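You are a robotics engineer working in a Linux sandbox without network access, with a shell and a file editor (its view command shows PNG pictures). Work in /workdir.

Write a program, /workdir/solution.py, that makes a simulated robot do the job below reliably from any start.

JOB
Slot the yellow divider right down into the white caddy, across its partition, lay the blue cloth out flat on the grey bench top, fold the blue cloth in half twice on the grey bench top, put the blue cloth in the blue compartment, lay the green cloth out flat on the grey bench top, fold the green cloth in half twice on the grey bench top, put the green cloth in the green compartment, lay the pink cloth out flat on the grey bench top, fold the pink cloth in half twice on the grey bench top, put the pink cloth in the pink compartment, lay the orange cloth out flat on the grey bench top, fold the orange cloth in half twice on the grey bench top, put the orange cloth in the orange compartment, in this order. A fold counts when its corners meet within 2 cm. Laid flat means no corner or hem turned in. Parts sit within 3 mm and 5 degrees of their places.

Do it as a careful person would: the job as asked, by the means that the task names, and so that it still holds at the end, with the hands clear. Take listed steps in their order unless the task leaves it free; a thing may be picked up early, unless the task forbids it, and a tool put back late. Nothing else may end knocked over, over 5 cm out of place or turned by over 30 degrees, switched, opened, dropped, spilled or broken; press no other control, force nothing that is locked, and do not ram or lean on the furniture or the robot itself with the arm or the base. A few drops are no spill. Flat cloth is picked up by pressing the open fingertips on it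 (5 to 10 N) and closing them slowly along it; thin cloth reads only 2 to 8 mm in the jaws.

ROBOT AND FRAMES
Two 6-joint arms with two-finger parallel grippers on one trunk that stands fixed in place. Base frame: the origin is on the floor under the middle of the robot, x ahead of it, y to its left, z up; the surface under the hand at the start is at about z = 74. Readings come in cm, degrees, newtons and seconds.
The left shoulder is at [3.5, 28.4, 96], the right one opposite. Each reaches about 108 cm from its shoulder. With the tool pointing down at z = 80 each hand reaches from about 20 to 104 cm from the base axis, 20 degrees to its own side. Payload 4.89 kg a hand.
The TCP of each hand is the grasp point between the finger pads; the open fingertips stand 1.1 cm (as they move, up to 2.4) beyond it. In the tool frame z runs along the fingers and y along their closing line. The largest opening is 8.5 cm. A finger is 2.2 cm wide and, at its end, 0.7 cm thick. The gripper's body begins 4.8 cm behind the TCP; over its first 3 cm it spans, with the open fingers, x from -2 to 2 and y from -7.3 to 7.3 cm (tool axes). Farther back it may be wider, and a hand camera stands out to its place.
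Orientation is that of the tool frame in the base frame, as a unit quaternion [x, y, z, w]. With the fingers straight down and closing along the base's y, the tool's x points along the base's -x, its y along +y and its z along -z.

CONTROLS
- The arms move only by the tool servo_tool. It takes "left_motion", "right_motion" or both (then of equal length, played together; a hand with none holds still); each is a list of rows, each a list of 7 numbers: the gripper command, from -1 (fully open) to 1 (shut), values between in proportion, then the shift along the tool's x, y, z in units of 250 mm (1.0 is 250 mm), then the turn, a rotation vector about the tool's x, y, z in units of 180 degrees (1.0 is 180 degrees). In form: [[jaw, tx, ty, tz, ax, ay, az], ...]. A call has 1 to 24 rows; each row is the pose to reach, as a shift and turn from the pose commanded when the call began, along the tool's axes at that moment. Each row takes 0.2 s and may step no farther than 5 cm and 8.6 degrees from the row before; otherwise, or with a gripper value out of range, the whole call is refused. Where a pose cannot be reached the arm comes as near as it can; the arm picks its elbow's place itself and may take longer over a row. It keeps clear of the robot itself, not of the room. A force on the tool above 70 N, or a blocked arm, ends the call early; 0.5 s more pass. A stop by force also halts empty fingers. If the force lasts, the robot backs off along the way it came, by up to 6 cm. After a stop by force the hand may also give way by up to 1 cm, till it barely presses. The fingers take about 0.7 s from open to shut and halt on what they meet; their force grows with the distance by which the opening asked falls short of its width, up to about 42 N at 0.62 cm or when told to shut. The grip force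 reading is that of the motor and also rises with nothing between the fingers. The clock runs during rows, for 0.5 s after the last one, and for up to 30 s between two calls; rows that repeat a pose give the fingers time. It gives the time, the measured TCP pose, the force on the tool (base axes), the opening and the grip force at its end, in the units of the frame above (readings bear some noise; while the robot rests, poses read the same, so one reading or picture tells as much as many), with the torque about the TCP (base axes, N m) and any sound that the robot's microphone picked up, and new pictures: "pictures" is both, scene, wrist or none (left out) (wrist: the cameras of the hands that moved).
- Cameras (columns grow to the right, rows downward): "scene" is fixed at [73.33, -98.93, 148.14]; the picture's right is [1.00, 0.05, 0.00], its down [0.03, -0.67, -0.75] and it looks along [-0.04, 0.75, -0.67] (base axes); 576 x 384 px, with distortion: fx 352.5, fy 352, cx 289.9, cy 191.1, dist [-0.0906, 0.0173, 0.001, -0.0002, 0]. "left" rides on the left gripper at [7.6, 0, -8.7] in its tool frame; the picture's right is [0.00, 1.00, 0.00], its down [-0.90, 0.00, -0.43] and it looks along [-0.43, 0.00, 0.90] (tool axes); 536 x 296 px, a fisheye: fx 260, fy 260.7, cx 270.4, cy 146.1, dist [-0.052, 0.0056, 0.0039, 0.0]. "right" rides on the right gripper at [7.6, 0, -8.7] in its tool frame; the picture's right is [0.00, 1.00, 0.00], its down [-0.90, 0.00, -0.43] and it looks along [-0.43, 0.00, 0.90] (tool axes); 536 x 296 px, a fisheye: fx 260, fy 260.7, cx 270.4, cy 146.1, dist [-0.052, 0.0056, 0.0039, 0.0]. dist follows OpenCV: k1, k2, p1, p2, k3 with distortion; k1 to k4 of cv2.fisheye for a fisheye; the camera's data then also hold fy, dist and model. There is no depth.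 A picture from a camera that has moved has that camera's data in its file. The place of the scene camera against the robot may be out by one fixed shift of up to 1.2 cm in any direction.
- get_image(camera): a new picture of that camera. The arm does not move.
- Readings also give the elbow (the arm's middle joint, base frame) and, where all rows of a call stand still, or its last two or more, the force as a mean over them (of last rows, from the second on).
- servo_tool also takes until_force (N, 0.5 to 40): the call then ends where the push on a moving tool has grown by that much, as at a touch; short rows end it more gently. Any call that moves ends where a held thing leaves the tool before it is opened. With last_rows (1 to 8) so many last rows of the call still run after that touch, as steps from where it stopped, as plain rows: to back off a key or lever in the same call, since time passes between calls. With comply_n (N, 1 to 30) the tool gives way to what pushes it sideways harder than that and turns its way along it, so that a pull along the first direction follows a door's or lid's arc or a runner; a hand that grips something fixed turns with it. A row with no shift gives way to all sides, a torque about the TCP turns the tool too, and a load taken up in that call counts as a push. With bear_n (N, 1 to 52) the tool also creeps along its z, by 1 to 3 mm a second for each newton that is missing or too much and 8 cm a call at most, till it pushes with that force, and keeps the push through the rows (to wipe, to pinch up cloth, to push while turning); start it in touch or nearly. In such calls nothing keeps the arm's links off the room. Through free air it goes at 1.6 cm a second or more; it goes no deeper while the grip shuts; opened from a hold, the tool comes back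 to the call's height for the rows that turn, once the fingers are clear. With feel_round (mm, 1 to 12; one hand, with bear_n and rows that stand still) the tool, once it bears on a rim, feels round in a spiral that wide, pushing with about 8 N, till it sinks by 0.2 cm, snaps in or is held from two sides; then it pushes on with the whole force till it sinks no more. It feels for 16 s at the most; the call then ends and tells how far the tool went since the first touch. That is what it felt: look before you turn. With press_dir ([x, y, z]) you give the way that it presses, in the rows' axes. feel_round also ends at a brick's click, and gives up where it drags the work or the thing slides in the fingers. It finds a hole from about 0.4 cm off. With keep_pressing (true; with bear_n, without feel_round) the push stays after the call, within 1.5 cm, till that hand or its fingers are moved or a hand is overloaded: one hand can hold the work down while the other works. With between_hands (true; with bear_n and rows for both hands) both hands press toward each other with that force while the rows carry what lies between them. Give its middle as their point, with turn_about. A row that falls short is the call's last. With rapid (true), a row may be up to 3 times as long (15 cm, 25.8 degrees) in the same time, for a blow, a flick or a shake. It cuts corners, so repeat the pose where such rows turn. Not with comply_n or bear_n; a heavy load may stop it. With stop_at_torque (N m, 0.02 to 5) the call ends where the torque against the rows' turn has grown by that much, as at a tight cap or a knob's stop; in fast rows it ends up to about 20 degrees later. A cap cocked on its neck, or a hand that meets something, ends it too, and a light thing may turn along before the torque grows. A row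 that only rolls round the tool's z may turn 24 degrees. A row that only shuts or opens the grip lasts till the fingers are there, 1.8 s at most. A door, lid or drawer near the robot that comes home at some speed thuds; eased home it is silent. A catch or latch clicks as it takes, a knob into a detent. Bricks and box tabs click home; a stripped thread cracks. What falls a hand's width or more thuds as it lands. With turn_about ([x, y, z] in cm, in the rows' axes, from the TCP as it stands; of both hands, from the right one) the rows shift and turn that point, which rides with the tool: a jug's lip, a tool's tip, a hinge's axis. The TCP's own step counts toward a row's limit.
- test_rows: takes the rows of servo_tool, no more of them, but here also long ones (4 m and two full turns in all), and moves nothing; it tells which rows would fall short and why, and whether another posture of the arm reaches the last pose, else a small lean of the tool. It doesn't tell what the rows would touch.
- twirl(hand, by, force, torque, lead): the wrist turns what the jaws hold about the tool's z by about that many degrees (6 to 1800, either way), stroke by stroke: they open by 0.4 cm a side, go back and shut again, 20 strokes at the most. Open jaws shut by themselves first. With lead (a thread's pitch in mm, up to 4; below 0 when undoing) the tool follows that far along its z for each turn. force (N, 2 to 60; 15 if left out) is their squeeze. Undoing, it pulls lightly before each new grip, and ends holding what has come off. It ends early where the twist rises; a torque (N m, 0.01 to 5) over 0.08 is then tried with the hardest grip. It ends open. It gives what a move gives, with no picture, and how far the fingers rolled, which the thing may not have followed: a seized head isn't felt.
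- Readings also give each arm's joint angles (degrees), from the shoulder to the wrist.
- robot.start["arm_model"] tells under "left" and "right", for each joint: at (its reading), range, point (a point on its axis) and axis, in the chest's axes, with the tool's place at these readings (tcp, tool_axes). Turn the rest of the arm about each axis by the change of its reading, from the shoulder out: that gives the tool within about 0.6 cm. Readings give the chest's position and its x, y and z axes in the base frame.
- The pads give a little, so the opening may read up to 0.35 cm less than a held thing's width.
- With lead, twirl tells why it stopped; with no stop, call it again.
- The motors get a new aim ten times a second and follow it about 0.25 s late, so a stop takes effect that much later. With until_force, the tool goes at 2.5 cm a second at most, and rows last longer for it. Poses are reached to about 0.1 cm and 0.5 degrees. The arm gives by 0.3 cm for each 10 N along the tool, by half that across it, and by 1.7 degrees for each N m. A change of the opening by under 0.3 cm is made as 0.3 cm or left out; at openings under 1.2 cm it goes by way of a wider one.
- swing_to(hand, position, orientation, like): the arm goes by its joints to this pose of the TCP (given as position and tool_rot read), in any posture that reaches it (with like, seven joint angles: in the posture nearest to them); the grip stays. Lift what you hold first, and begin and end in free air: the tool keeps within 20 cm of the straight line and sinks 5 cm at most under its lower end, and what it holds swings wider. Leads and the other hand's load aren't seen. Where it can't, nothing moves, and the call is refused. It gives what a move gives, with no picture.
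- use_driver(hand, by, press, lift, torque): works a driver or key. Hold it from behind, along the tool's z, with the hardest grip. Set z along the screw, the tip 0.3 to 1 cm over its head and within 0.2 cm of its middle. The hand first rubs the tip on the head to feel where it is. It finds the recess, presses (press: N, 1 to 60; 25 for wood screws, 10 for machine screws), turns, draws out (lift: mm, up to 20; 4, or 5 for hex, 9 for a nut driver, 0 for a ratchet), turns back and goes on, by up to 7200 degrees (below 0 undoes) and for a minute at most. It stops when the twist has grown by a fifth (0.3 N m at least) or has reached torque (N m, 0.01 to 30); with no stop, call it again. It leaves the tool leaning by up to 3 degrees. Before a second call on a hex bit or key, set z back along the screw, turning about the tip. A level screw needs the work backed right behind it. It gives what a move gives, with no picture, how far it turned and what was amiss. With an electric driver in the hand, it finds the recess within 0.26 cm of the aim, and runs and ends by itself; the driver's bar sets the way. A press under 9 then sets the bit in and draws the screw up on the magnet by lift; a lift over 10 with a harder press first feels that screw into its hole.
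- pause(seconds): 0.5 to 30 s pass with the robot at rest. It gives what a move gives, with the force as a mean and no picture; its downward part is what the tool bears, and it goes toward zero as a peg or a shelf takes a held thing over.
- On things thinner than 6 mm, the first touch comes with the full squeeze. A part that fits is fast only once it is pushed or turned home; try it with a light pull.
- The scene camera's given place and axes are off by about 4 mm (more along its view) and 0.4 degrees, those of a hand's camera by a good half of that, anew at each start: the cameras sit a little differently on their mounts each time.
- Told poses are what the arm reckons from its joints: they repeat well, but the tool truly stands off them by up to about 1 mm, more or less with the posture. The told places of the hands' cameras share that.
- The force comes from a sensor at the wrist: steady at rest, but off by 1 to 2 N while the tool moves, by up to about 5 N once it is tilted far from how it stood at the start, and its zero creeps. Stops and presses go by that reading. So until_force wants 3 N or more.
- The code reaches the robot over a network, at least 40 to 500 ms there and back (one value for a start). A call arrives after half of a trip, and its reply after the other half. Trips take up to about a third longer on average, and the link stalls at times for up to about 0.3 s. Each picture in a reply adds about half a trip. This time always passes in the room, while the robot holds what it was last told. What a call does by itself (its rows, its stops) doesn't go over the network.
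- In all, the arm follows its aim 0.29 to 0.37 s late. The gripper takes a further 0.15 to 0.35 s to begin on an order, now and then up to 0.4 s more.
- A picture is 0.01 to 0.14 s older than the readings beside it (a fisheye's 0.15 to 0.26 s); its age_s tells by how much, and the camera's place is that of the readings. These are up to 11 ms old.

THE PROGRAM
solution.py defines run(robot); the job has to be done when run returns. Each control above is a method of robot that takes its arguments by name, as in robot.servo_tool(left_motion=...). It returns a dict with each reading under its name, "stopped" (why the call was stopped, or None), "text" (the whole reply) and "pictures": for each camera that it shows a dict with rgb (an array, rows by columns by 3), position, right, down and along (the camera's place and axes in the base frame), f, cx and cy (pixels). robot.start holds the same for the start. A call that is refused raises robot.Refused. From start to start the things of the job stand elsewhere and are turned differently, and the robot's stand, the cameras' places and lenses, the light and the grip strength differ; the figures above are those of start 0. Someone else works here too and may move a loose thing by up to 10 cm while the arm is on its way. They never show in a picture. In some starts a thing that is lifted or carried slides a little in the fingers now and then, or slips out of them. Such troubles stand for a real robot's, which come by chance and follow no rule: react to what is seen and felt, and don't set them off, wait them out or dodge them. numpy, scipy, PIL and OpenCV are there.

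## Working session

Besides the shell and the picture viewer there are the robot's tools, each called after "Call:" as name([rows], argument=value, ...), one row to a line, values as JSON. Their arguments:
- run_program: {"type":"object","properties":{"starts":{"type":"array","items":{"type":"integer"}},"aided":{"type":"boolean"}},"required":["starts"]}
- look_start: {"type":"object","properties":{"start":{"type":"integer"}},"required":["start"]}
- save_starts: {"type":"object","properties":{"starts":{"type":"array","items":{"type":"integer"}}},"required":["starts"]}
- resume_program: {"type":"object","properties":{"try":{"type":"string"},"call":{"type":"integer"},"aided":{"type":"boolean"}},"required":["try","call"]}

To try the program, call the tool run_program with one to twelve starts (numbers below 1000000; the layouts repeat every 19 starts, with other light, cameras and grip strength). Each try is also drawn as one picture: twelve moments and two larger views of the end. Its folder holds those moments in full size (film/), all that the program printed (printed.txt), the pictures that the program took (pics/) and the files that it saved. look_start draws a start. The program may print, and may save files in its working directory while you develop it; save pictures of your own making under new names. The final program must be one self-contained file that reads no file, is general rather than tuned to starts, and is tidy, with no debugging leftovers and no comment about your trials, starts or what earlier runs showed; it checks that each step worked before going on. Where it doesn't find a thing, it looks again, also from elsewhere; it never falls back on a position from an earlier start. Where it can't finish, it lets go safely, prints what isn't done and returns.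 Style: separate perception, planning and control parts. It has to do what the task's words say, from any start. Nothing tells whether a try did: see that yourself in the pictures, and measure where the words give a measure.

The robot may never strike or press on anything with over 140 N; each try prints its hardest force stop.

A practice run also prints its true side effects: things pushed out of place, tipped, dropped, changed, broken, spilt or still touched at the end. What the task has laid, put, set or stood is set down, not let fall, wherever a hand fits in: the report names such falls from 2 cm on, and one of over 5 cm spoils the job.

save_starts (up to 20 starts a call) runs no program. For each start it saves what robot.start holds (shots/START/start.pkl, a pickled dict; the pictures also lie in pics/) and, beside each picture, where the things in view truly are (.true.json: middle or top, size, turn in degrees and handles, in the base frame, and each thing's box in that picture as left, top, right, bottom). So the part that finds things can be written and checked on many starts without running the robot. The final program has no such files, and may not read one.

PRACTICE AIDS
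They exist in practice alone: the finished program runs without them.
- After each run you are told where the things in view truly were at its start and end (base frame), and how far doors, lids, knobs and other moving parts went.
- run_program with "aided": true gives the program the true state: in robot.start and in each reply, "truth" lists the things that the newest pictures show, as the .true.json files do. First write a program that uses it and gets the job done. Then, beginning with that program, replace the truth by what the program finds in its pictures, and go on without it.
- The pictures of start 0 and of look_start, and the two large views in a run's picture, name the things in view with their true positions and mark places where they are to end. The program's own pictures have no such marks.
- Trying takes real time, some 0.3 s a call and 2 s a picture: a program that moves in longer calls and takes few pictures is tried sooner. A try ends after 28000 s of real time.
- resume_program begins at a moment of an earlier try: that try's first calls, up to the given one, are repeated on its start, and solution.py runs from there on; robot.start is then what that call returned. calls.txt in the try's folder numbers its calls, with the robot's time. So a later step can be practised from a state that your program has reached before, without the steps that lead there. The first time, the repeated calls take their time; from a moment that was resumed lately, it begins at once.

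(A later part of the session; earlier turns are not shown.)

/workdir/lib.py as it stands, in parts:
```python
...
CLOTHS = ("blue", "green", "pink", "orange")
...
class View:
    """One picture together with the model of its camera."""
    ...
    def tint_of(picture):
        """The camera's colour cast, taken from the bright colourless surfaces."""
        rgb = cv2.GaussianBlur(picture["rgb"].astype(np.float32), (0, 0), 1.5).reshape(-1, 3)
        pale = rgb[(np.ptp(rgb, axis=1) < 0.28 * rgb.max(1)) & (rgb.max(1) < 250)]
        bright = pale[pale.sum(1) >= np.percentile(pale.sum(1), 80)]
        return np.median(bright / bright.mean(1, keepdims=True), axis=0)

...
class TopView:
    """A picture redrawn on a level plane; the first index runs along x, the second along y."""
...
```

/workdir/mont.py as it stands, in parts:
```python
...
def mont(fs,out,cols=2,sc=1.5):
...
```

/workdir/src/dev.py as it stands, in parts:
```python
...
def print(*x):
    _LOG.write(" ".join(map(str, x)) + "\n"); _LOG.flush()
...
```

```bash
cd /workdir && cat src/p1_percep.py
```

```text
# ======================================================================================
# Perception
# ======================================================================================

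# Hue, hue tolerance and least saturation of each colour once the bench is balanced to grey.
COLOURS = {"blue": (222, 17, 0.26), "green": (135, 35, 0.17), "pink": (336, 22, 0.17),
           "orange": (17, 13, 0.33), "yellow": (43, 11, 0.38)}


class View:
    """One picture together with the model of its camera."""

    def __init__(self, picture, tint, mount_error=None):
        self.data = picture
        self.place(np.zeros(6) if mount_error is None else mount_error)
        rgb = picture["rgb"].astype(np.float32) / np.float32(tint)
        hsv = cv2.cvtColor(cv2.GaussianBlur(rgb, (0, 0), 1.0), cv2.COLOR_RGB2HSV)
        grey = hsv[..., 2][hsv[..., 1] < 0.12]
        self.rgb = rgb / np.float32(max(np.percentile(grey, 90), 40.0) if grey.size else 180.0)

    @staticmethod
    def tint_of(picture):
        """The camera's colour cast, taken from the bright colourless surfaces."""
        rgb = cv2.GaussianBlur(picture["rgb"].astype(np.float32), (0, 0), 1.5).reshape(-1, 3)
        pale = rgb[(np.ptp(rgb, axis=1) < 0.28 * rgb.max(1)) & (rgb.max(1) < 250)]
        bright = pale[pale.sum(1) >= np.percentile(pale.sum(1), 80)]
        return np.median(bright / bright.mean(1, keepdims=True), axis=0)

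    def place(self, mount_error):
        """Sets the camera's pose: the told one, shifted and turned in the camera's own axes."""
        axes = np.array([self.data[key] for key in ("right", "down", "along")], float)
        self.position = np.asarray(self.data["position"], float) + mount_error[:3] @ axes
        self.axes = Rotation.from_rotvec(mount_error[3:], degrees=True).as_matrix() @ axes

    def project(self, points):
        d = self.data
        k = d["dist"]
        q = (np.asarray(points, float) - self.position) @ self.axes.T
        radius = np.hypot(q[..., 0], q[..., 1]) + 1e-9
        angle = np.arctan2(radius, q[..., 2])
        if d["model"] == "fisheye":
            bent = angle * np.polyval([k[3], k[2], k[1], k[0], 1], angle ** 2)
        else:
            plain = np.tan(np.minimum(angle, 1.2))
            bent = plain * np.polyval([k[4], k[1], k[0], 1], plain ** 2)
        return q[..., :2] * (bent / radius)[..., None] * [d["f"], d["fy"]] + [d["cx"], d["cy"]]

    def sees(self, pixels, margin=2):
        rows, columns = self.rgb.shape[:2]
        inside = np.all((pixels >= margin) & (pixels <= [columns - 1 - margin, rows - 1 - margin]), -1)
        if self.data["model"] == "fisheye":
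            inside &= norm(pixels - [self.data["cx"], self.data["cy"]]) < columns / 2 - 8
        return inside

    def sample(self, pixels):
        pixels = pixels.astype(np.float32)
        return cv2.remap(self.rgb, pixels[..., 0], pixels[..., 1], cv2.INTER_LINEAR)


def has_colour(hsv, colour):
    hue, tolerance, saturation = COLOURS[colour]
    return (abs(wrap(hsv[..., 0] - hue)) < tolerance) & (hsv[..., 1] > saturation) & (hsv[..., 2] > 0.17)


class TopView:
    """A picture redrawn on a level plane; the first index runs along x, the second along y."""

    def __init__(self, view, z, centre, half, cell):
        self.cell = cell
        self.origin = np.asarray(centre, float)[:2] - half
        steps = np.arange(int(round(2 * half / cell)) + 1) * cell
        self.xy = self.origin + np.stack(np.meshgrid(steps, steps, indexing="ij"), -1)
        pixels = view.project(at_height(self.xy, z))
        self.seen = view.sees(pixels)
        self.rgb = cv2.GaussianBlur(view.sample(pixels), (0, 0), 0.8) * self.seen[..., None]
        self.hsv = cv2.cvtColor(self.rgb, cv2.COLOR_RGB2HSV)

    def mask(self, colour):
        return has_colour(self.hsv, colour)

    def read(self, layer, points):
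        index = np.moveaxis((np.asarray(points) - self.origin) / self.cell, -1, 0)
        return ndimage.map_coordinates(layer.astype(np.float32), index, order=1)

    def outlines(self, mask, least_area):
        """The outlines of a mask's patches in the base frame: anticlockwise, the largest first."""
        contours, _ = cv2.findContours(mask.astype(np.uint8), cv2.RETR_EXTERNAL, cv2.CHAIN_APPROX_NONE)
        found = [self.origin + c[:, 0, ::-1] * self.cell for c in contours
                 if cv2.contourArea(c) * self.cell ** 2 >= least_area]
        return sorted((p if area(p) > 0 else p[::-1] for p in found), key=area, reverse=True)


def area(polygon):
    return float(cross(polygon, np.roll(polygon, -1, 0)).sum() / 2)


def centroid(polygon):
    following = np.roll(polygon, -1, 0)
    return ((polygon + following) * cross(polygon, following)[:, None]).sum(0) / (6 * area(polygon))


def bounding_box(points):
    """Middle, yaw of the long side, length and width of the smallest rectangle round the points."""
    centre, (a, b), yaw = cv2.minAreaRect(np.asarray(points, np.float32))
    return np.array(centre), (yaw if a >= b else yaw + 90), max(a, b), min(a, b)


def depth_inside(polygon, point):
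    return cv2.pointPolygonTest(np.asarray(polygon, np.float32), (float(point[0]), float(point[1])), True)


# ---- the caddy and the divider ---------------------------------------------------------

@dataclass
class Placed:
    """Where a rigid thing stands: its reference point and its turn about the vertical."""
    position: np.ndarray
    yaw: float

    def to_base(self, points):
        return self.position + np.asarray(points, float) @ turn("z", self.yaw).T


def spot_caddy(view, bench_z):
    """Finds the caddy roughly from the pattern of its labels; the position is that of its floor."""
    top = TopView(view, bench_z + CADDY_FLOOR, (65, 0), 90, 0.4)
    patches = []
    for colour in LABELS:
        for outline in top.outlines(top.mask(colour), 70):
            middle, _, length, width = bounding_box(outline)
            if 10 < length < 15 and width > 8:
                patches.append((colour, middle))
    for count in (4, 3):
        for chosen in itertools.combinations(patches, count):
            if len({colour for colour, _ in chosen}) < count:
                continue
            model = np.array([LABELS[colour] for colour, _ in chosen])
            seen = np.array([middle for _, middle in chosen])
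            a, b = model - model.mean(0), seen - seen.mean(0)
            yaw = heading([(a * b).sum(), cross(a, b).sum()])
            offsets = seen - model @ turn("z", yaw)[:2, :2].T
            if norm(offsets - offsets.mean(0)).max() < 2.0:
                return Placed(at_height(offsets.mean(0), bench_z + CADDY_FLOOR), yaw)
    return None


def find_edges(view, points, outward, colour, reach, by_colour):
    """Looks across the expected rim of a coloured thing for the place where it borders on grey.

    Gives which of the points have such an edge, the edges' pixels and their normals in the picture.
    """
    pixels = view.project(points)
    steps = np.arange(-reach - 4, reach + 4.01, 0.25)
    along = np.array([-1.0, 0.0, 1.0])[:, None, None, None] * leftward(outward)[:, None]
    grid = pixels[:, None] + steps[:, None] * outward[:, None] + along
    rgb = np.mean([view.sample(g) for g in grid], axis=0)
    hsv = cv2.cvtColor(rgb, cv2.COLOR_RGB2HSV)
    coloured = has_colour(hsv, colour)
    grey = (hsv[..., 1] < 0.2) & (hsv[..., 2] > 0.35)
    signal = rgb[..., 1] - rgb[..., 2] if by_colour else -rgb[..., 1]
    found, edges = [], []
    for i in np.flatnonzero(view.sees(grid[1]).all(1)):
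        ends = 16 + np.flatnonzero(coloured[i, 16:-17] & ~coloured[i, 17:-16])
        if len(ends) == 0:
            continue
        k = ends[-1]
        if coloured[i, k - 15:k - 3].all() and grey[i, k + 10:k + 16].all():
            inner, outer = signal[i, k - 15:k - 9].mean(), signal[i, k + 10:k + 16].mean()
            if inner - outer > 0.08:
                covered = (signal[i, k - 9:k + 10] - outer) / (inner - outer)
                found.append(i)
                edges.append(pixels[i] + (steps[k - 9] + 0.25 * (covered.sum() - 0.5)) * outward[i])
    return np.array(found, int), np.reshape(edges, (-1, 2)), outward[found]


def rim_edges(view, placed, rim, colour, reach, by_colour=False):
    """Edge measurements along a closed rim that is given by its corners in a thing's own frame."""
    points, tangents = [], []
    for a, b in zip(rim, np.roll(rim, -1, 0)):
        for t in np.arange(0.7, norm(b - a) - 0.6, 0.5):
            points.append(a + t * unit(b - a))
            tangents.append(unit(b - a))
    points = np.array(points)
    pixels = view.project(placed.to_base(points))
    outward = leftward(unit(view.project(placed.to_base(points + 0.1 * np.array(tangents))) - pixels))
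    outward *= -np.sign(area(view.project(placed.to_base(rim))))
    found, edges, normals = find_edges(view, placed.to_base(points), outward, colour, reach, by_colour)
    return view, points[found], edges, normals


def edge_misfit(measurements, placed):
    return np.concatenate([((view.project(placed.to_base(points)) - edges) * normals).sum(1)
                           for view, points, edges, normals in measurements])


def measure_caddy(views, caddy, calibrate=False):
    """Fits the labels' edges. Gives the caddy's pose and, if asked, the camera's error on its mount."""
    rims = {colour: at_height(rectangle(middle, 0, LABEL_SIDE, LABEL_SIDE), 0) for colour, middle in LABELS.items()}
    first = np.r_[caddy.position, caddy.yaw, 0.0, np.zeros(6 if calibrate else 0)]
    leeway = np.r_[50, 50, 5 if calibrate else 0.01, 50, 1, [0.3] * (len(first) - 5)]

    def misfit(x):
        for view in views if calibrate else ():
            view.place(x[5:])
        return np.r_[edge_misfit(measurements, Placed(x[:3], x[3])) + x[4], 0.3 * (x - first) / leeway]

    best = first
    for reach in (14, 5, 2):
        measurements = [rim_edges(view, Placed(best[:3], best[3]), rim, colour, reach)
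                        for view in views for colour, rim in rims.items()]
        if sum(len(m[1]) for m in measurements) < 50 * len(views):
            raise Trouble("the caddy's labels are not where they were expected")
        best = least_squares(misfit, best, loss="soft_l1", f_scale=0.3).x
        residuals = misfit(best)
    if np.percentile(abs(residuals), 85) > 1.2:
        raise Trouble("the pictures of the caddy disagree")
    return Placed(best[:3], best[3]), best[5:]


BOX_CORNERS = np.array(list(itertools.product((-0.5, 0.5), repeat=3)))


def spot_divider(view, top_z):
    """Finds the upright divider roughly; the position is that of its middle."""
    top = TopView(view, top_z, view.position, 70, 0.15)
    yellow = cv2.morphologyEx(top.mask("yellow").astype(np.uint8), cv2.MORPH_OPEN, np.ones((3, 3), np.uint8))
    for outline in top.outlines(yellow, 8):
        middle, yaw, length, width = bounding_box(outline)
        away = leftward(direction(yaw))
        away *= np.sign(away @ (middle - view.position[:2]))
        crest = outline[(outline - middle) @ away > width / 2 - 0.8]
        span = (crest - middle) @ direction(yaw)
        if abs(np.ptp(span) - DIVIDER_SIZE[0]) < 2.5:
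            middle = middle + away * (width - DIVIDER_SIZE[1]) / 2 + direction(yaw) * (span.max() + span.min()) / 2
            return Placed(at_height(middle, top_z - DIVIDER_SIZE[2] / 2), yaw)
    return None


def measure_divider(views, divider):
    """Fits the divider's silhouette in several pictures."""
    corners = BOX_CORNERS * DIVIDER_SIZE
    first = np.r_[divider.position, divider.yaw, 0.0]

    def misfit(x):
        return np.r_[edge_misfit(measurements, Placed(x[:3], x[3])) + x[4], 0.3 * (x - first) / [5, 5, 1, 10, 1]]

    best = first
    for reach in (8, 3):
        placed, measurements = Placed(best[:3], best[3]), []
        for view in views:
            rays = (placed.to_base(corners) - view.position) @ view.axes.T
            hull = cv2.convexHull(np.float32(rays[:, :2] / rays[:, 2:]), returnPoints=False)[:, 0]
            measurements.append(rim_edges(view, placed, corners[hull], "yellow", reach, by_colour=True))
        if sum(len(m[1]) for m in measurements) < 40:
            raise Trouble("the divider is not where it was expected")
        best = least_squares(misfit, best, loss="soft_l1", f_scale=0.3).x
    return Placed(best[:3], best[3])
```

```bash
cd /workdir && cat src/p2_plan.py src/p3_control.py src/dev.py src/e5.py
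```

```text
# ======================================================================================
# Planning
# ======================================================================================

CAMERA_IN_TOOL = np.array([7.6, 0.0, -8.7])


@dataclass(frozen=True)
class Pose:
    """A pose of a hand. At yaw 0 and lean 0 the fingers point down and close along the base's y;
    a positive lean swings them away from the hand's camera."""
    position: np.ndarray
    yaw: float = 0.0
    lean: float = 0.0
    opening: float = FULL_OPENING
    roll: float = 0.0

    @property
    def axes(self):
        return turn("ZYX", [self.yaw, -self.lean, self.roll]) @ np.diag([-1.0, 1.0, -1.0])

    @property
    def xy(self):
        return self.position[:2]

    def but(self, **changes):
        return replace(self, **changes)

    def at(self, xy=None, z=None):
        return self.but(position=at_height(self.xy if xy is None else xy, self.position[2] if z is None else z))

    def raised(self, by):
        return self.at(z=self.position[2] + by)

    def toward(self, other, share):
        return Pose(*(a + share * (b - a) for a, b in zip(vars(self).values(), vars(other).values())))


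def viewpoint(xy, z, yaw=0.0, lean=-13.0):
    """The pose that puts the hand's camera over a place, which then shows clear of the fingers."""
    pose = Pose(at_height(xy, z), yaw, lean)
    return pose.but(position=pose.position - pose.axes @ CAMERA_IN_TOOL)


class Reach:
    """A simple model of the two arms: what they reach and how near they come to each other."""

    def __init__(self, start):
        self.base = {}
        for hand in HANDS:
            model = start["arm_model"][hand]
            joints = np.array(model["point"]) + start["chest position"]
            tcp = np.array(model["tcp"]) + start["chest position"]
            sideways = np.array(model["axis"][1])
            in_plane = joints - np.outer(joints @ sideways, sideways)
            self.base[hand] = joints[0]
            self.length = norm(in_plane[3] - in_plane[1]) + norm(in_plane[4] - in_plane[3])
            self.offset = abs((joints[5] - joints[0]) @ sideways)
            self.hand_length = abs((joints[5] - tcp) @ model["axis"][6])
            self.wrist_length = abs((joints[6] - joints[5]) @ model["axis"][5])

    def wrist(self, pose):
        return pose.position - self.hand_length * pose.axes[:, 2]

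    def bearing(self, hand, xy):
        """The heading of the arm's plane; the hand can turn nearly half a turn either way from it."""
        ray = np.asarray(xy)[:2] - self.base[hand][:2]
        return heading(ray) + SIDE[hand] * np.degrees(np.arcsin(min(1.0, self.offset / norm(ray))))

    def spare(self, hand, pose):
        """How much of the arm's length is left over in this pose."""
        ray = self.wrist(pose) - self.base[hand]
        forward = np.sqrt(max(norm(ray[:2]) ** 2 - self.offset ** 2, 0.0)) - self.wrist_length
        return self.length - np.hypot(forward, ray[2])

    def reaches(self, hand, pose):
        return self.spare(hand, pose) > 2.5 and abs(pose.yaw - self.bearing(hand, self.wrist(pose))) < 165

    def drawn_in(self, hand, pose):
        """The pose, moved toward the arm's base as far as it takes to reach it with ease."""
        for _ in range(60):
            if self.spare(hand, pose) > 5:
                break
            pose = pose.at(pose.xy + unit(self.base[hand][:2] - pose.xy))
        return pose

    def balls(self, hand, pose):
        """Middles and radii of balls that cover the hand, its camera, the wrist and the forearm."""
        wrist = self.wrist(pose)
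        forward = at_height(direction(self.bearing(hand, wrist)), 0)
        outward = SIDE[hand] * at_height(leftward(forward), 0)
        bend = wrist - self.wrist_length * forward
        spread = 2.0 + pose.opening / 3
        in_tool = [(0, 0, 0), (0, spread, -6), (0, -spread, -6), CAMERA_IN_TOOL, (0, 0, -12), (0, 0, -18)]
        on_arm = [wrist, (wrist + bend) / 2, bend, bend + 6 * outward]
        on_arm += [bend + self.offset * outward - back * forward for back in (0, 8, 16)]
        middles = np.vstack([pose.position + np.array(in_tool) @ pose.axes.T, on_arm])
        return middles, np.array([1.5 + pose.opening / 2, 2.8, 2.8, 3.2, 4.8, 4.8] + [5.0] * len(on_arm))

    def gap(self, poses):
        """The least distance between the two arms."""
        (a, radii_a), (b, radii_b) = (self.balls(hand, poses[hand]) for hand in HANDS)
        return float((norm(a[:, None] - b) - radii_a[:, None] - radii_b).min())

    def rest(self, hand, bench_z):
        """A pose out of the way of the other hand and of its camera."""
        return Pose(at_height(self.base[hand][:2] + [42.0, 0.0], bench_z + 30))


# ======================================================================================
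# Control
# ======================================================================================

class Arms:
    """Moves the hands through poses of the base frame, and takes pictures."""

    MOST_ROWS = 24

    def __init__(self, robot):
        self.robot = robot
        self.reply = robot.start
        self.opening = {hand: self.width(hand) if self.width(hand) > 1.0 else 0.0 for hand in HANDS}
        self.tint = {}
        self.mount_error = {}

    def width(self, hand):
        return min(self.reply[f"{hand}_gripper_width"], FULL_OPENING)

    def force(self, hand):
        return np.array(self.reply.get(f"{hand}_mean force", self.reply[f"{hand}_contact_force"]))

    def pose(self, hand):
        axes = Rotation.from_quat(self.reply[f"{hand}_tool_rot"]).as_matrix()
        yaw, pitch, roll = Rotation.from_matrix(axes @ np.diag([-1.0, 1.0, -1.0])).as_euler("ZYX", degrees=True)
        joints = self.reply[f"{hand}_joint angles"]
        yaw = wrap(yaw, about=SIDE[hand] * (joints[-1] - joints[0]))
        return Pose(np.array(self.reply[f"{hand}_position"], float), yaw, -pitch, self.opening[hand], roll)

    def view_of(self, camera, picture):
        if camera not in self.tint:
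            self.tint[camera] = View.tint_of(picture)
        return View(picture, self.tint[camera], self.mount_error.get(camera))

    def look(self, camera):
        return self.view_of(camera, self.robot.get_image(camera=camera)["pictures"][camera])

    def play(self, paths, **options):
        """Plays equally long lists of poses, one row for each. Gives why it stopped, or None."""
        for hand, path in paths.items():
            now = self.pose(hand)
            options[f"{hand}_motion"] = [
                np.r_[np.clip(1 - 2 * pose.opening / FULL_OPENING, -1, 1),
                      now.axes.T @ (pose.position - now.position) / 25.0,
                      Rotation.from_matrix(now.axes.T @ pose.axes).as_rotvec() / np.pi].tolist()
                for pose in path]
        try:
            self.reply = self.robot.servo_tool(**options)
        except self.robot.Refused as refusal:
            raise Trouble(f"a move was refused ({refusal})") from refusal
        for hand, path in paths.items():
            self.opening[hand] = path[-1].opening
        return self.reply["stopped"]

    def move(self, goals, step=4.7, least_rows=1, hold=0, **options):
        """Moves hands together along straight lines through their goals. Gives why it stopped, or None."""
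        goals = {hand: goal if isinstance(goal, list) else [goal] for hand, goal in goals.items()}
        paths = {hand: [self.pose(hand)] for hand in goals}
        for leg in range(max(map(len, goals.values()))):
            legs = {hand: (paths[hand][-1], goal[min(leg, len(goal) - 1)]) for hand, goal in goals.items()}
            rows = max(max(norm(b.position - a.position) / step,
                           np.hypot(abs(b.yaw - a.yaw) + abs(b.roll - a.roll), b.lean - a.lean) / 8.3)
                       for a, b in legs.values())
            rows = max(int(np.ceil(rows)), least_rows)
            for hand, (a, b) in legs.items():
                paths[hand] += [a.toward(b, (row + 1) / rows) for row in range(rows)]
        paths = {hand: path[1:] + path[-1:] * hold for hand, path in paths.items()}
        for first in range(0, max(map(len, paths.values())), self.MOST_ROWS):
            part = {hand: path[first:first + self.MOST_ROWS] for hand, path in paths.items()}
            stopped = self.play(part, **options)
            if stopped:
                return stopped
            if "bear_n" not in options and not all(self.is_at(hand, path[-1]) for hand, path in part.items()):
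                return "a hand fell short of its goal"
        return None

    def is_at(self, hand, goal):
        now = self.pose(hand)
        return norm(now.position - goal.position) < 1.0 and abs(now.yaw - goal.yaw) + abs(now.lean - goal.lean) < 5

    def go(self, goals, **options):
        """A move that has to reach its goals."""
        stopped = self.move(goals, **options)
        if stopped:
            raise Trouble(stopped)

    def settle(self, hand, goal):
        """Goes to a pose and takes out what error is left."""
        for _ in range(3):
            self.go({hand: goal}, hold=1)
            now = self.pose(hand)
            if norm(now.position - goal.position) < 0.025 and abs(now.yaw - goal.yaw) < 0.07:
                break

    def grip(self, hands, opening, rows=3, wait=0, **options):
        """Opens or shuts the fingers in even steps, with the hands at rest."""
        paths = {}
        for hand in hands:
            now = self.pose(hand)
            shares = [0.0] * wait + list(np.arange(1, rows + 1) / rows) + [1.0]
            paths[hand] = [now.toward(now.but(opening=opening), share) for share in shares]
        return self.play(paths, **options)



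# ---- dev only
import time as _time, pickle as _pickle, traceback as _tb
_LOG = open("log.txt", "w"); _T0 = _time.time(); TRUTH = {}; _N = [0]
def print(*x):
    _LOG.write(" ".join(map(str, x)) + "\n"); _LOG.flush()
np.set_printoptions(precision=2, suppress=True, linewidth=200)
STARTX = [60.94,59.24,64.31,54.21,54.8,67.3,53.87,69.08,70.52,69.14,61.25,53.31,63.98,52.37,52.33,67.05,62.49,53.88,66.24]
def which(robot): return int(np.argmin(np.abs(np.array(STARTX) - robot.start["left_position"][0])))
def _note(r):
    t = r.get("truth")
    if t:
        for x in (t.get("things") if isinstance(t, dict) else t): TRUTH[x["name"]] = x
class Spy:
    def __init__(s, robot):
        s._r = robot; s.start = robot.start; s.Refused = robot.Refused; _note(robot.start); s.last = robot.start
    def __getattr__(s, name):
        def call(**kw):
            _N[0] += 1
            r = getattr(s._r, name)(**kw); _note(r)
            who = ">".join(f.name for f in _tb.extract_stack()[-7:-1] if f.name not in ("play", "move", "go", "<module>", "_run_code", "_run_module_as_main", "run", "wrapped"))
            if name == "get_image":
                p = r["pictures"][kw["camera"]]
                _pickle.dump(dict(pic=p, cam=kw["camera"], truth=dict(TRUTH), who=who), open(f"v{_N[0]:04d}.pkl", "wb"))
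                print(f"  #{_N[0]} {who} {kw['camera']}")
            elif "clock" in r:
                hs = [h for h in HANDS if h + "_motion" in kw]
                extra = [e for e in r["text"].split("chest axes")[-1].split("\n")[1:] if not e.startswith("truth")]
                print(f"  #{_N[0]} {_time.time()-_T0:.0f}s t={r['clock']} {who}", *[f"| {h[0]} {r[h+'_position']} F{r.get(h+'_mean force', r[h+'_contact_force'])} w{r[h+'_gripper_width']} g{r[h+'_grip_force']}" for h in hs], *([">>", extra] if extra else []))
            return r
        return call
def show(name):
    t = TRUTH.get(name)
    if t: print("TRUE", name, *([t["own_corners"], t["lies_open"], t["top_z"]] if "own_corners" in t else [t["centre"], t["yaw"], t.get("tilt")]))

def run(robot):
    robot = Spy(robot); arms = Arms(robot); reach = Reach(robot.start); z = 74.0
    views = {c: arms.view_of(c, p) for c, p in robot.start["pictures"].items()}
    found = [spot_caddy(views[c], z) for c in ("right", "scene", "left")]; print(found)
    caddy = next(f for f in found if f)
    h = "right"; vs = []
    c = caddy.position[:2]
    for off, hh, yaw in (((0, 0), 42, 0), ((0, 3), 30, -90), ((0, 0), 20, 0), ((0, 4), 30, 90)):
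        arms.go({h: reach.drawn_in(h, viewpoint(c + off, z + hh, yaw, -18)), "left": reach.rest("left", z)}, hold=1); vs.append(arms.look(h))
    caddy = spot_caddy(vs[0], z); print(caddy)
    caddy, err = measure_caddy(vs, caddy, True); arms.mount_error[h] = err; print("CADDY", caddy, err); show("white cloth caddy")
    div = spot_divider(vs[0], z + 5.8); print(div)
    dv = []
    for off, yaw in (((0, 10), -90), ((0, -10), 90))[::-1]:
        arms.go({h: viewpoint(div.position[:2] + off, z + 24, yaw, 12)}, hold=1); dv.append(arms.look(h))
    for v in (dv[:1], dv[1:], vs, dv): print("DIV", measure_divider(v, div))
    div = measure_divider(dv, div); show("yellow divider")
    g = Pose(div.position + [0, 0, 2.4], wrap(div.yaw, 180), 0, 3.0)
    arms.go({h: [g.raised(10), g.raised(4)]}); arms.look(h)
    arms.settle(h, g); p0 = arms.pose(h)
    arms.grip([h], 0.0, rows=4); print(p0, arms.pose(h), arms.reply["right_ft_torque"])
    g = g.but(opening=0.0)
    arms.go({h: g.raised(4.6)}, step=1.5); arms.look(h); show("yellow divider")
    over = g.at(caddy.position[:2]).raised(4.6).but(yaw=wrap(caddy.yaw, 180))
    arms.go({h: over}, step=3); v = arms.look(h); show("yellow divider")
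    try:
        c2, _ = measure_caddy([v], caddy); print("CLOSE", c2)
    except Trouble as t: print(t); c2 = caddy
    over = over.at(c2.position[:2]).raised(-0.7)
    arms.settle(h, over); print(arms.pose(h)); arms.look(h); show("yellow divider")
    st = arms.move({h: over.at(z=g.position[2] - 0.5)}, step=0.3, until_force=5); print("RESULT", g.position[2] - arms.pose(h).position[2], arms.reply["right_ft_torque"]); arms.look(h); show("yellow divider")
    if arms.pose(h).position[2] > g.position[2]:
        arms.grip([h], 0.0, rows=2, bear_n=12, feel_round=3); print("FELT", g.position[2] - arms.pose(h).position[2], arms.reply["right_ft_torque"]); arms.look(h); show("yellow divider")
    arms.grip([h], 0.0, rows=6, bear_n=20); print("PUSHED", g.position[2] - arms.pose(h).position[2])
    arms.grip([h], 3.0); arms.go({h: arms.pose(h).raised(10)}); arms.look(h); show("yellow divider"); show("white cloth caddy")
    arms.go({"right": reach.drawn_in("right", viewpoint((58, -22), z + 50)), "left": reach.drawn_in("left", viewpoint((58, 22), z + 50))}); arms.look("left"); arms.look("right")
    for cl, h in (("blue", "left"), ("green", "left"), ("pink", "left"), ("orange", "right")):
        arms.go({h: reach.drawn_in(h, viewpoint(TRUTH[cl + " cloth"]["centre"][:2], z + 36)), OTHER[h]: reach.rest(OTHER[h], z)}); arms.look(h)
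```

View /workdir/start0/pics/000_scene.png

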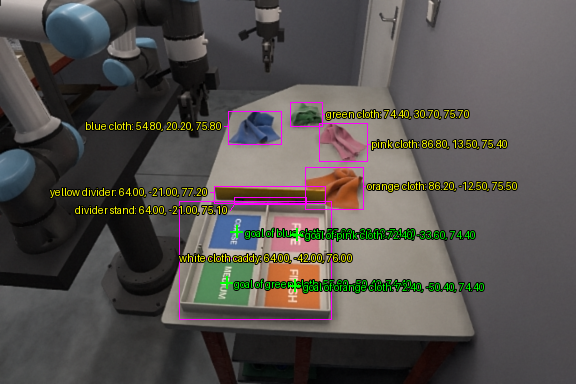

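```bash
cd /workdir && ls runs runs/006_start3 v | head -120; cat src/base0.py src/e4.py; cat mont.py
```

```text
runs:
002_start0
003_start0
003_start10
003_start2
003_start5
004_start0
004_start1
004_start10
004_start12
004_start2
004_start4
004_start5
004_start9
005_start0
005_start1
005_start10
005_start2
005_start4
005_start5
006_start13
006_start17
006_start18
006_start3
006_start4
006_start6

runs/006_start3:
calls.txt
film
film.png
log.txt
pics
printed.txt
solution.py
v0002.pkl
v0004.pkl
v0006.pkl
v0008.pkl
v0010.pkl
v0012.pkl
v0014.pkl
v0020.pkl
v0022.pkl
v0026.pkl
v0028.pkl
v0030.pkl
v0034.pkl
v0036.pkl
v0037.pkl
v0039.pkl
v0041.pkl
v0043.pkl
v0045.pkl

v:
a.png
b.png
import time
import numpy as np
import cv2
from scipy.spatial.transform import Rotation as Rot, Slerp

HANDS = ("left", "right")
_LOG = open("log.txt", "w")
def print(*x):
    _LOG.write(" ".join(map(str, x)) + "\n"); _LOG.flush()
DOWN = np.diag([-1.0, 1.0, -1.0])

def rz(d): return Rot.from_euler("z", d, degrees=True).as_matrix()
def ry(d): return Rot.from_euler("y", d, degrees=True).as_matrix()
def rx(d): return Rot.from_euler("x", d, degrees=True).as_matrix()
def tool(yaw=0.0, lean=0.0, roll=0.0):
    """lean>0: fingers point forward (away from camera side)"""
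    return rz(yaw) @ ry(-lean) @ rx(roll) @ DOWN
def jaw_of(w): return float(np.clip(1 - 2 * w / 8.5, -1, 1))

class Arms:
    def __init__(s, robot):
        s.robot = robot; s.r = robot.start
        s.jaw = {h: (-1.0 if s.r[h + "_gripper_width"] > 8 else 1.0 if s.r[h + "_gripper_width"] < 1.0 else jaw_of(s.r[h + "_gripper_width"])) for h in HANDS}
        s.t0 = time.time(); s.truth = {}
        s.note(robot.start)
    def note(s, r):
        t = r.get("truth")
        if t:
            if isinstance(t, dict): t = t.get("things", t)
            for x in t: s.truth[x["name"]] = x
    def pos(s, h): return np.array(s.r[h + "_position"], float)
    def rot(s, h): return Rot.from_quat(s.r[h + "_tool_rot"]).as_matrix()
    def log(s, tag):
        r = s.r
        print(f"[{time.time()-s.t0:.0f}s t={r['clock']}] {tag}", *[f" | {h[0]}: p={r[h+'_position']} F={r[h+'_contact_force']} w={r[h+'_gripper_width']} g={r[h+'_grip_force']}" for h in HANDS])
    def play(s, paths, **kw):
        n = max(len(p) for p in paths.values())
        paths = {h: list(p) + [p[-1]] * (n - len(p)) for h, p in paths.items()}
        pics = kw.pop("pictures", None)
        for i in range(0, n, 24):
            args = dict(kw)
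            if pics and i + 24 >= n: args["pictures"] = pics
            for h, path in paths.items():
                p0, R0 = s.pos(h), s.rot(h); rows = []
                for p, R, j in path[i:i + 24]:
                    rows.append([float(j), *map(float, R0.T @ (p - p0) / 25), *map(float, Rot.from_matrix(R0.T @ R).as_rotvec() / np.pi)])
                    s.jaw[h] = j
                args[h + "_motion"] = rows
            s.r = s.robot.servo_tool(**args); s.note(s.r)
            extra = s.r["text"].split("chest axes")[-1].split("\n")[1:]
            if extra: print("   >>", extra)
            if s.r["stopped"]: break
        return s.r
    def move(s, step=4.5, turn=8.0, hold=0, rows=None, **kw):
        goals = {h: kw.pop(h) for h in HANDS if h in kw}
        goals = {h: (g if isinstance(g, list) else [g]) for h, g in goals.items()}
        cur = {h: (s.pos(h), s.rot(h), s.jaw[h]) for h in goals}
        paths = {h: [] for h in goals}
        for k in range(max(len(g) for g in goals.values())):
            nxt = {}; n = 1
            for h, g in goals.items():
                w = tuple(g[min(k, len(g) - 1)]) + (None, None)
                nxt[h] = (cur[h][0] if w[0] is None else np.array(w[0], float), cur[h][1] if w[1] is None else w[1], cur[h][2] if w[2] is None else w[2])
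                n = max(n, int(np.ceil(np.linalg.norm(nxt[h][0] - cur[h][0]) / step)), int(np.ceil(np.degrees(Rot.from_matrix(cur[h][1].T @ nxt[h][1]).magnitude()) / turn)))
            n = max(n, rows or 1)
            for h in goals:
                rv = Rot.from_matrix(cur[h][1].T @ nxt[h][1]).as_rotvec()
                for t in np.arange(1, n + 1) / n:
                    paths[h].append((cur[h][0] + t * (nxt[h][0] - cur[h][0]), cur[h][1] @ Rot.from_rotvec(rv * t).as_matrix(), cur[h][2] + t * (nxt[h][2] - cur[h][2]) if rows else nxt[h][2]))
            cur = nxt
        for h in goals: paths[h] += [paths[h][-1]] * hold
        return s.play(paths, **kw)
    def look(s, cam):
        r = s.robot.get_image(camera=cam); s.note(r)
        return r["pictures"][cam]

STARTX = [60.94,59.24,64.31,54.21,54.8,67.3,53.87,69.08,70.52,69.14,61.25,53.31,63.98,52.37,52.33,67.05,62.49,53.88,66.24]
def which(robot): return int(np.argmin(np.abs(np.array(STARTX) - robot.start["left_position"][0])))
def unit(v): v = np.array(v, float); return v / np.linalg.norm(v)
def ang(v): return np.degrees(np.arctan2(v[1], v[0]))
def wrap(a, p=360, c=0): return (a - c + p / 2) % p - p / 2 + c
def P(xy, z): return np.array([xy[0], xy[1], z], float)
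def show(a, name="blue cloth"):
    t = a.truth[name]; print("   ", name, t["own_corners"], t["lies_open"], t["top_z"], t["centre"])

def trial(a, h, name, k, b, d, w, off, press, shut):
    print("TRIAL", name, k, "d", d, "w", w, "off", off, "press", press, "shut", shut)
    c = np.array(a.truth[name]["own_corners"])[k, :2]
    yaw = wrap(b + off - 90, 180, -20 if h == "left" else 20)
    u = np.array([np.cos(np.radians(b)), np.sin(np.radians(b))])
    pt = c + d * u
    j = jaw_of(w)
    def rel():
        q = np.array(a.truth[name]["own_corners"])[k]; print("     corner along/side/z", np.round([(q[:2] - c) @ u, (q[:2] - c) @ [-u[1], u[0]], q[2]], 1))
    a.move(**{h: [(P(pt, 86), tool(yaw), j), (P(pt, 77.2),)]}, pictures="wrist"); rel()
    a.move(**{h: (P(pt, 76.3),)}, rows=2); a.log("press")
    a.move(**{h: (None, None, shut)}, rows=6, bear_n=7); a.log("shut")
    a.move(**{h: (P(pt, 82),)}, pictures="wrist"); a.log("lift"); rel()
    if press:
        a.move(**{h: (P(pt - 2 * u, 76.4),)}, rows=4); a.log("down")
        a.move(**{h: (None, None, jaw_of(w + 2))}, rows=6, bear_n=press); a.log("open")
    else:
        a.move(**{h: (P(pt - 2 * u, 77.0),)}, rows=4); a.log("down")
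        a.move(**{h: (None, None, jaw_of(w + 2))}, rows=3); a.log("open")
    a.move(**{h: (P(pt, 80),)}, pictures="wrist"); rel()

def run(robot):
    a = Arms(robot); s = which(robot); print("start", s, time.time())
    V = {0: [(1.3, 3.5, 0, 4, 1), (1.3, 3.5, 0, 0, 0.98)], 2: [(3, 3, 0, 4, 1), (3, 3, 0, 0, 1)], 5: [(0.4, 3.5, 0, 0, 1), (2.2, 2, 0, 4, 1)],
         10: [(3, 3, 45, 4, 1), (4, 4, 0, 4, 1)], 1: [(3, 2, 45, 0, 1), (0.4, 3.5, 0, 4, 1)], 4: [(4, 3, 90, 4, 1), (1.4, 3.5, 45, 4, 1)]}[s]
    trial(a, "left", "blue cloth", 2, 40, *V[0])
    a.move(left=((50, 25, 100),))
    trial(a, "right", "orange cloth", 3, -25, *V[1])
    for rows in ([[1, 0, 1.0, 0, 0, 0, 0], [1, 0, 3.0, 0, 0, 0, 0]], [[1, 0, 0, -.2, 0, 0, .9], [1, 0, 0, -.2, 0, 0, -.9]]):
        r = robot.test_rows(right_motion=rows); print({k: v for k, v in r.items() if k != "truth"})
    p0, R0 = a.pos("right"), a.rot("right")
    r = robot.test_rows(right_motion=[[1, *(R0.T @ (np.array([50, 20, 100]) - p0) / 25), 0, 0, 0]]); print({k: v for k, v in r.items() if k != "truth"})
import sys,cv2,numpy as np,os
def mont(fs,out,cols=2,sc=1.5):
    ims=[]
    for f in fs:
        im=cv2.imread(f) if isinstance(f,str) else f
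        im=cv2.resize(im,None,fx=sc,fy=sc,interpolation=cv2.INTER_CUBIC if sc>1 else cv2.INTER_AREA)
        if isinstance(f,str): cv2.putText(im,os.path.basename(f)[:-4],(3,14),0,0.5,(0,255,255),1)
        ims.append(im)
    H=max(i.shape[0] for i in ims);W=max(i.shape[1] for i in ims)
    rows=(len(ims)+cols-1)//cols
    M=np.zeros((rows*H,cols*W,3),np.uint8)
    for k,i in enumerate(ims): M[k//cols*H:k//cols*H+i.shape[0],k%cols*W:k%cols*W+i.shape[1]]=i
    cv2.imwrite(out,M)
if __name__=='__main__':
    mont(sys.argv[4:],sys.argv[1],int(sys.argv[2]),float(sys.argv[3]))
```

```bash
cd /workdir && cat > tv.py <<'EOF'
import sys,pickle,glob,numpy as np,cv2
from lib import *
from mont import mont
def load(f):
    d=pickle.load(open(f,'rb')); d['view']=View(d['pic'],View.tint_of(d['pic'])); return d
def draw(top,sc=1):
    im=np.clip(top.rgb[::-1,::-1,::-1]*190,0,255).astype(np.uint8).copy()
    im=cv2.resize(im,None,fx=sc,fy=sc,interpolation=cv2.INTER_CUBIC); n=top.rgb.shape[0]
    px=lambda p:(int((n-1-(p[1]-top.origin[1])/top.cell)*sc),int((n-1-(p[0]-top.origin[0])/top.cell)*sc))
    return im,px
def tile(f,cl,half=20,cell=0.125,z=74.5):
    d=load(f); t=d['truth'][cl+' cloth']
    top=TopView(d['view'],z,t['centre'],half,cell); im,px=draw(top)
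    for k,c in enumerate(t['own_corners']):
        cv2.circle(im,px(c),3,(0,255,255),1); cv2.putText(im,f"{k}:{c[2]-74:.1f}",px(c),0,0.4,(0,255,255),1)
    cv2.putText(im,f[5:-4],(2,10),0,0.4,(255,255,255),1)
    return im
EOF
python3 -c "
from tv import *
T=[]
for s in (3,4,6,13,17,18):
    fs=sorted(glob.glob(f'runs/006_start{s}/v*.pkl'))[-4:]
    for f,cl in zip(fs,CLOTHS):
        if s==3 or cl in('green','pink'): T.append(tile(f,cl,half=17,cell=0.11))
mont(T[:12],'v/a.png',4,1)
"; python3 -c "
import pickle
d=pickle.load(open('runs/006_start3/v0045.pkl','rb'))
for k,v in d['truth'].items(): print(k,v)
"
```

```text
yellow divider {'name': 'yellow divider', 'centre': [48.8, -41.9, 77.0], 'size': [0.4, 33.0, 5.2], 'yaw': -90.0, 'tilt': 0, 'foot_top_z': [74.4, 79.6]}
blue cloth {'name': 'blue cloth', 'centre': [39.7, 20.2, 75.8], 'corners': [[30.1, 11.2, 74.3], [44.9, 11.4, 74.7], [46.3, 25.5, 76.9], [37.1, 27.1, 75.4]], 'top_z': 79.7, 'own_corners': [[44.8, 21.9, 74.1], [37.1, 24.3, 74.1], [30.1, 11.2, 74.3], [50.0, 14.9, 74.1]], 'lies_open': 0.36}
grey bench top {'name': 'grey bench top', 'top': [55.0, -12.7, 74.0], 'size': [97.0, 54.0], 'yaw': -90.0}
blue compartment {'name': 'blue compartment', 'top': [40.4, -33.6, 74.4], 'size': [16.0, 16.0], 'yaw': -90.0}
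green cloth {'name': 'green cloth', 'centre': [60.5, 28.4, 75.6], 'corners': [[51.0, 37.6, 74.1], [49.9, 19.9, 76.7], [68.1, 21.4, 74.1], [66.0, 37.2, 75.4]], 'top_z': 79.8, 'own_corners': [[64.4, 20.8, 74.1], [68.2, 32.6, 75.7], [51.0, 37.6, 74.1], [49.9, 19.9, 76.7]], 'lies_open': 0.46}
green compartment {'name': 'green compartment', 'top': [40.4, -50.4, 74.4], 'size': [16.0, 16.0], 'yaw': -90.0}
pink cloth {'name': 'pink cloth', 'centre': [67.0, 11.4, 75.5], 'corners': [[60.1, 13.4, 74.1], [66.7, -0.4, 74.9], [75.3, 4.7, 74.8], [68.6, 20.6, 75.7]], 'top_z': 79.0, 'own_corners': [[63.3, 19.5, 74.1], [63.6, 12.1, 74.1], [72.3, -0.1, 74.1], [75.3, 4.7, 74.8]], 'lies_open': 0.24}
pink compartment {'name': 'pink compartment', 'top': [57.2, -33.6, 74.4], 'size': [16.0, 16.0], 'yaw': -90.0}
orange cloth {'name': 'orange cloth', 'centre': [71.2, -12.5, 75.5], 'corners': [[62.3, -18.9, 75.6], [76.0, -22.7, 74.5], [77.8, -9.1, 74.9], [59.5, -9.5, 74.1]], 'top_z': 79.0, 'own_corners': [[69.2, -3.4, 74.1], [75.4, -11.4, 74.1], [76.0, -22.7, 74.5], [59.5, -9.5, 74.1]], 'lies_open': 0.38}
orange compartment {'name': 'orange compartment', 'top': [57.2, -50.4, 74.4], 'size': [16.0, 16.0], 'yaw': -90.0}
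white cloth caddy {'name': 'white cloth caddy', 'centre': [48.8, -42.0, 76.0], 'size': [34.0, 34.0, 4.0], 'yaw': -90.0, 'tilt': 0, 'foot_top_z': [74.0, 78.0]}
divider stand {'name': 'divider stand', 'centre': [49.0, -21.0, 75.1], 'size': [5.0, 22.0, 2.2], 'yaw': -90.0, 'tilt': 0, 'foot_top_z': [74.0, 76.2]}
```

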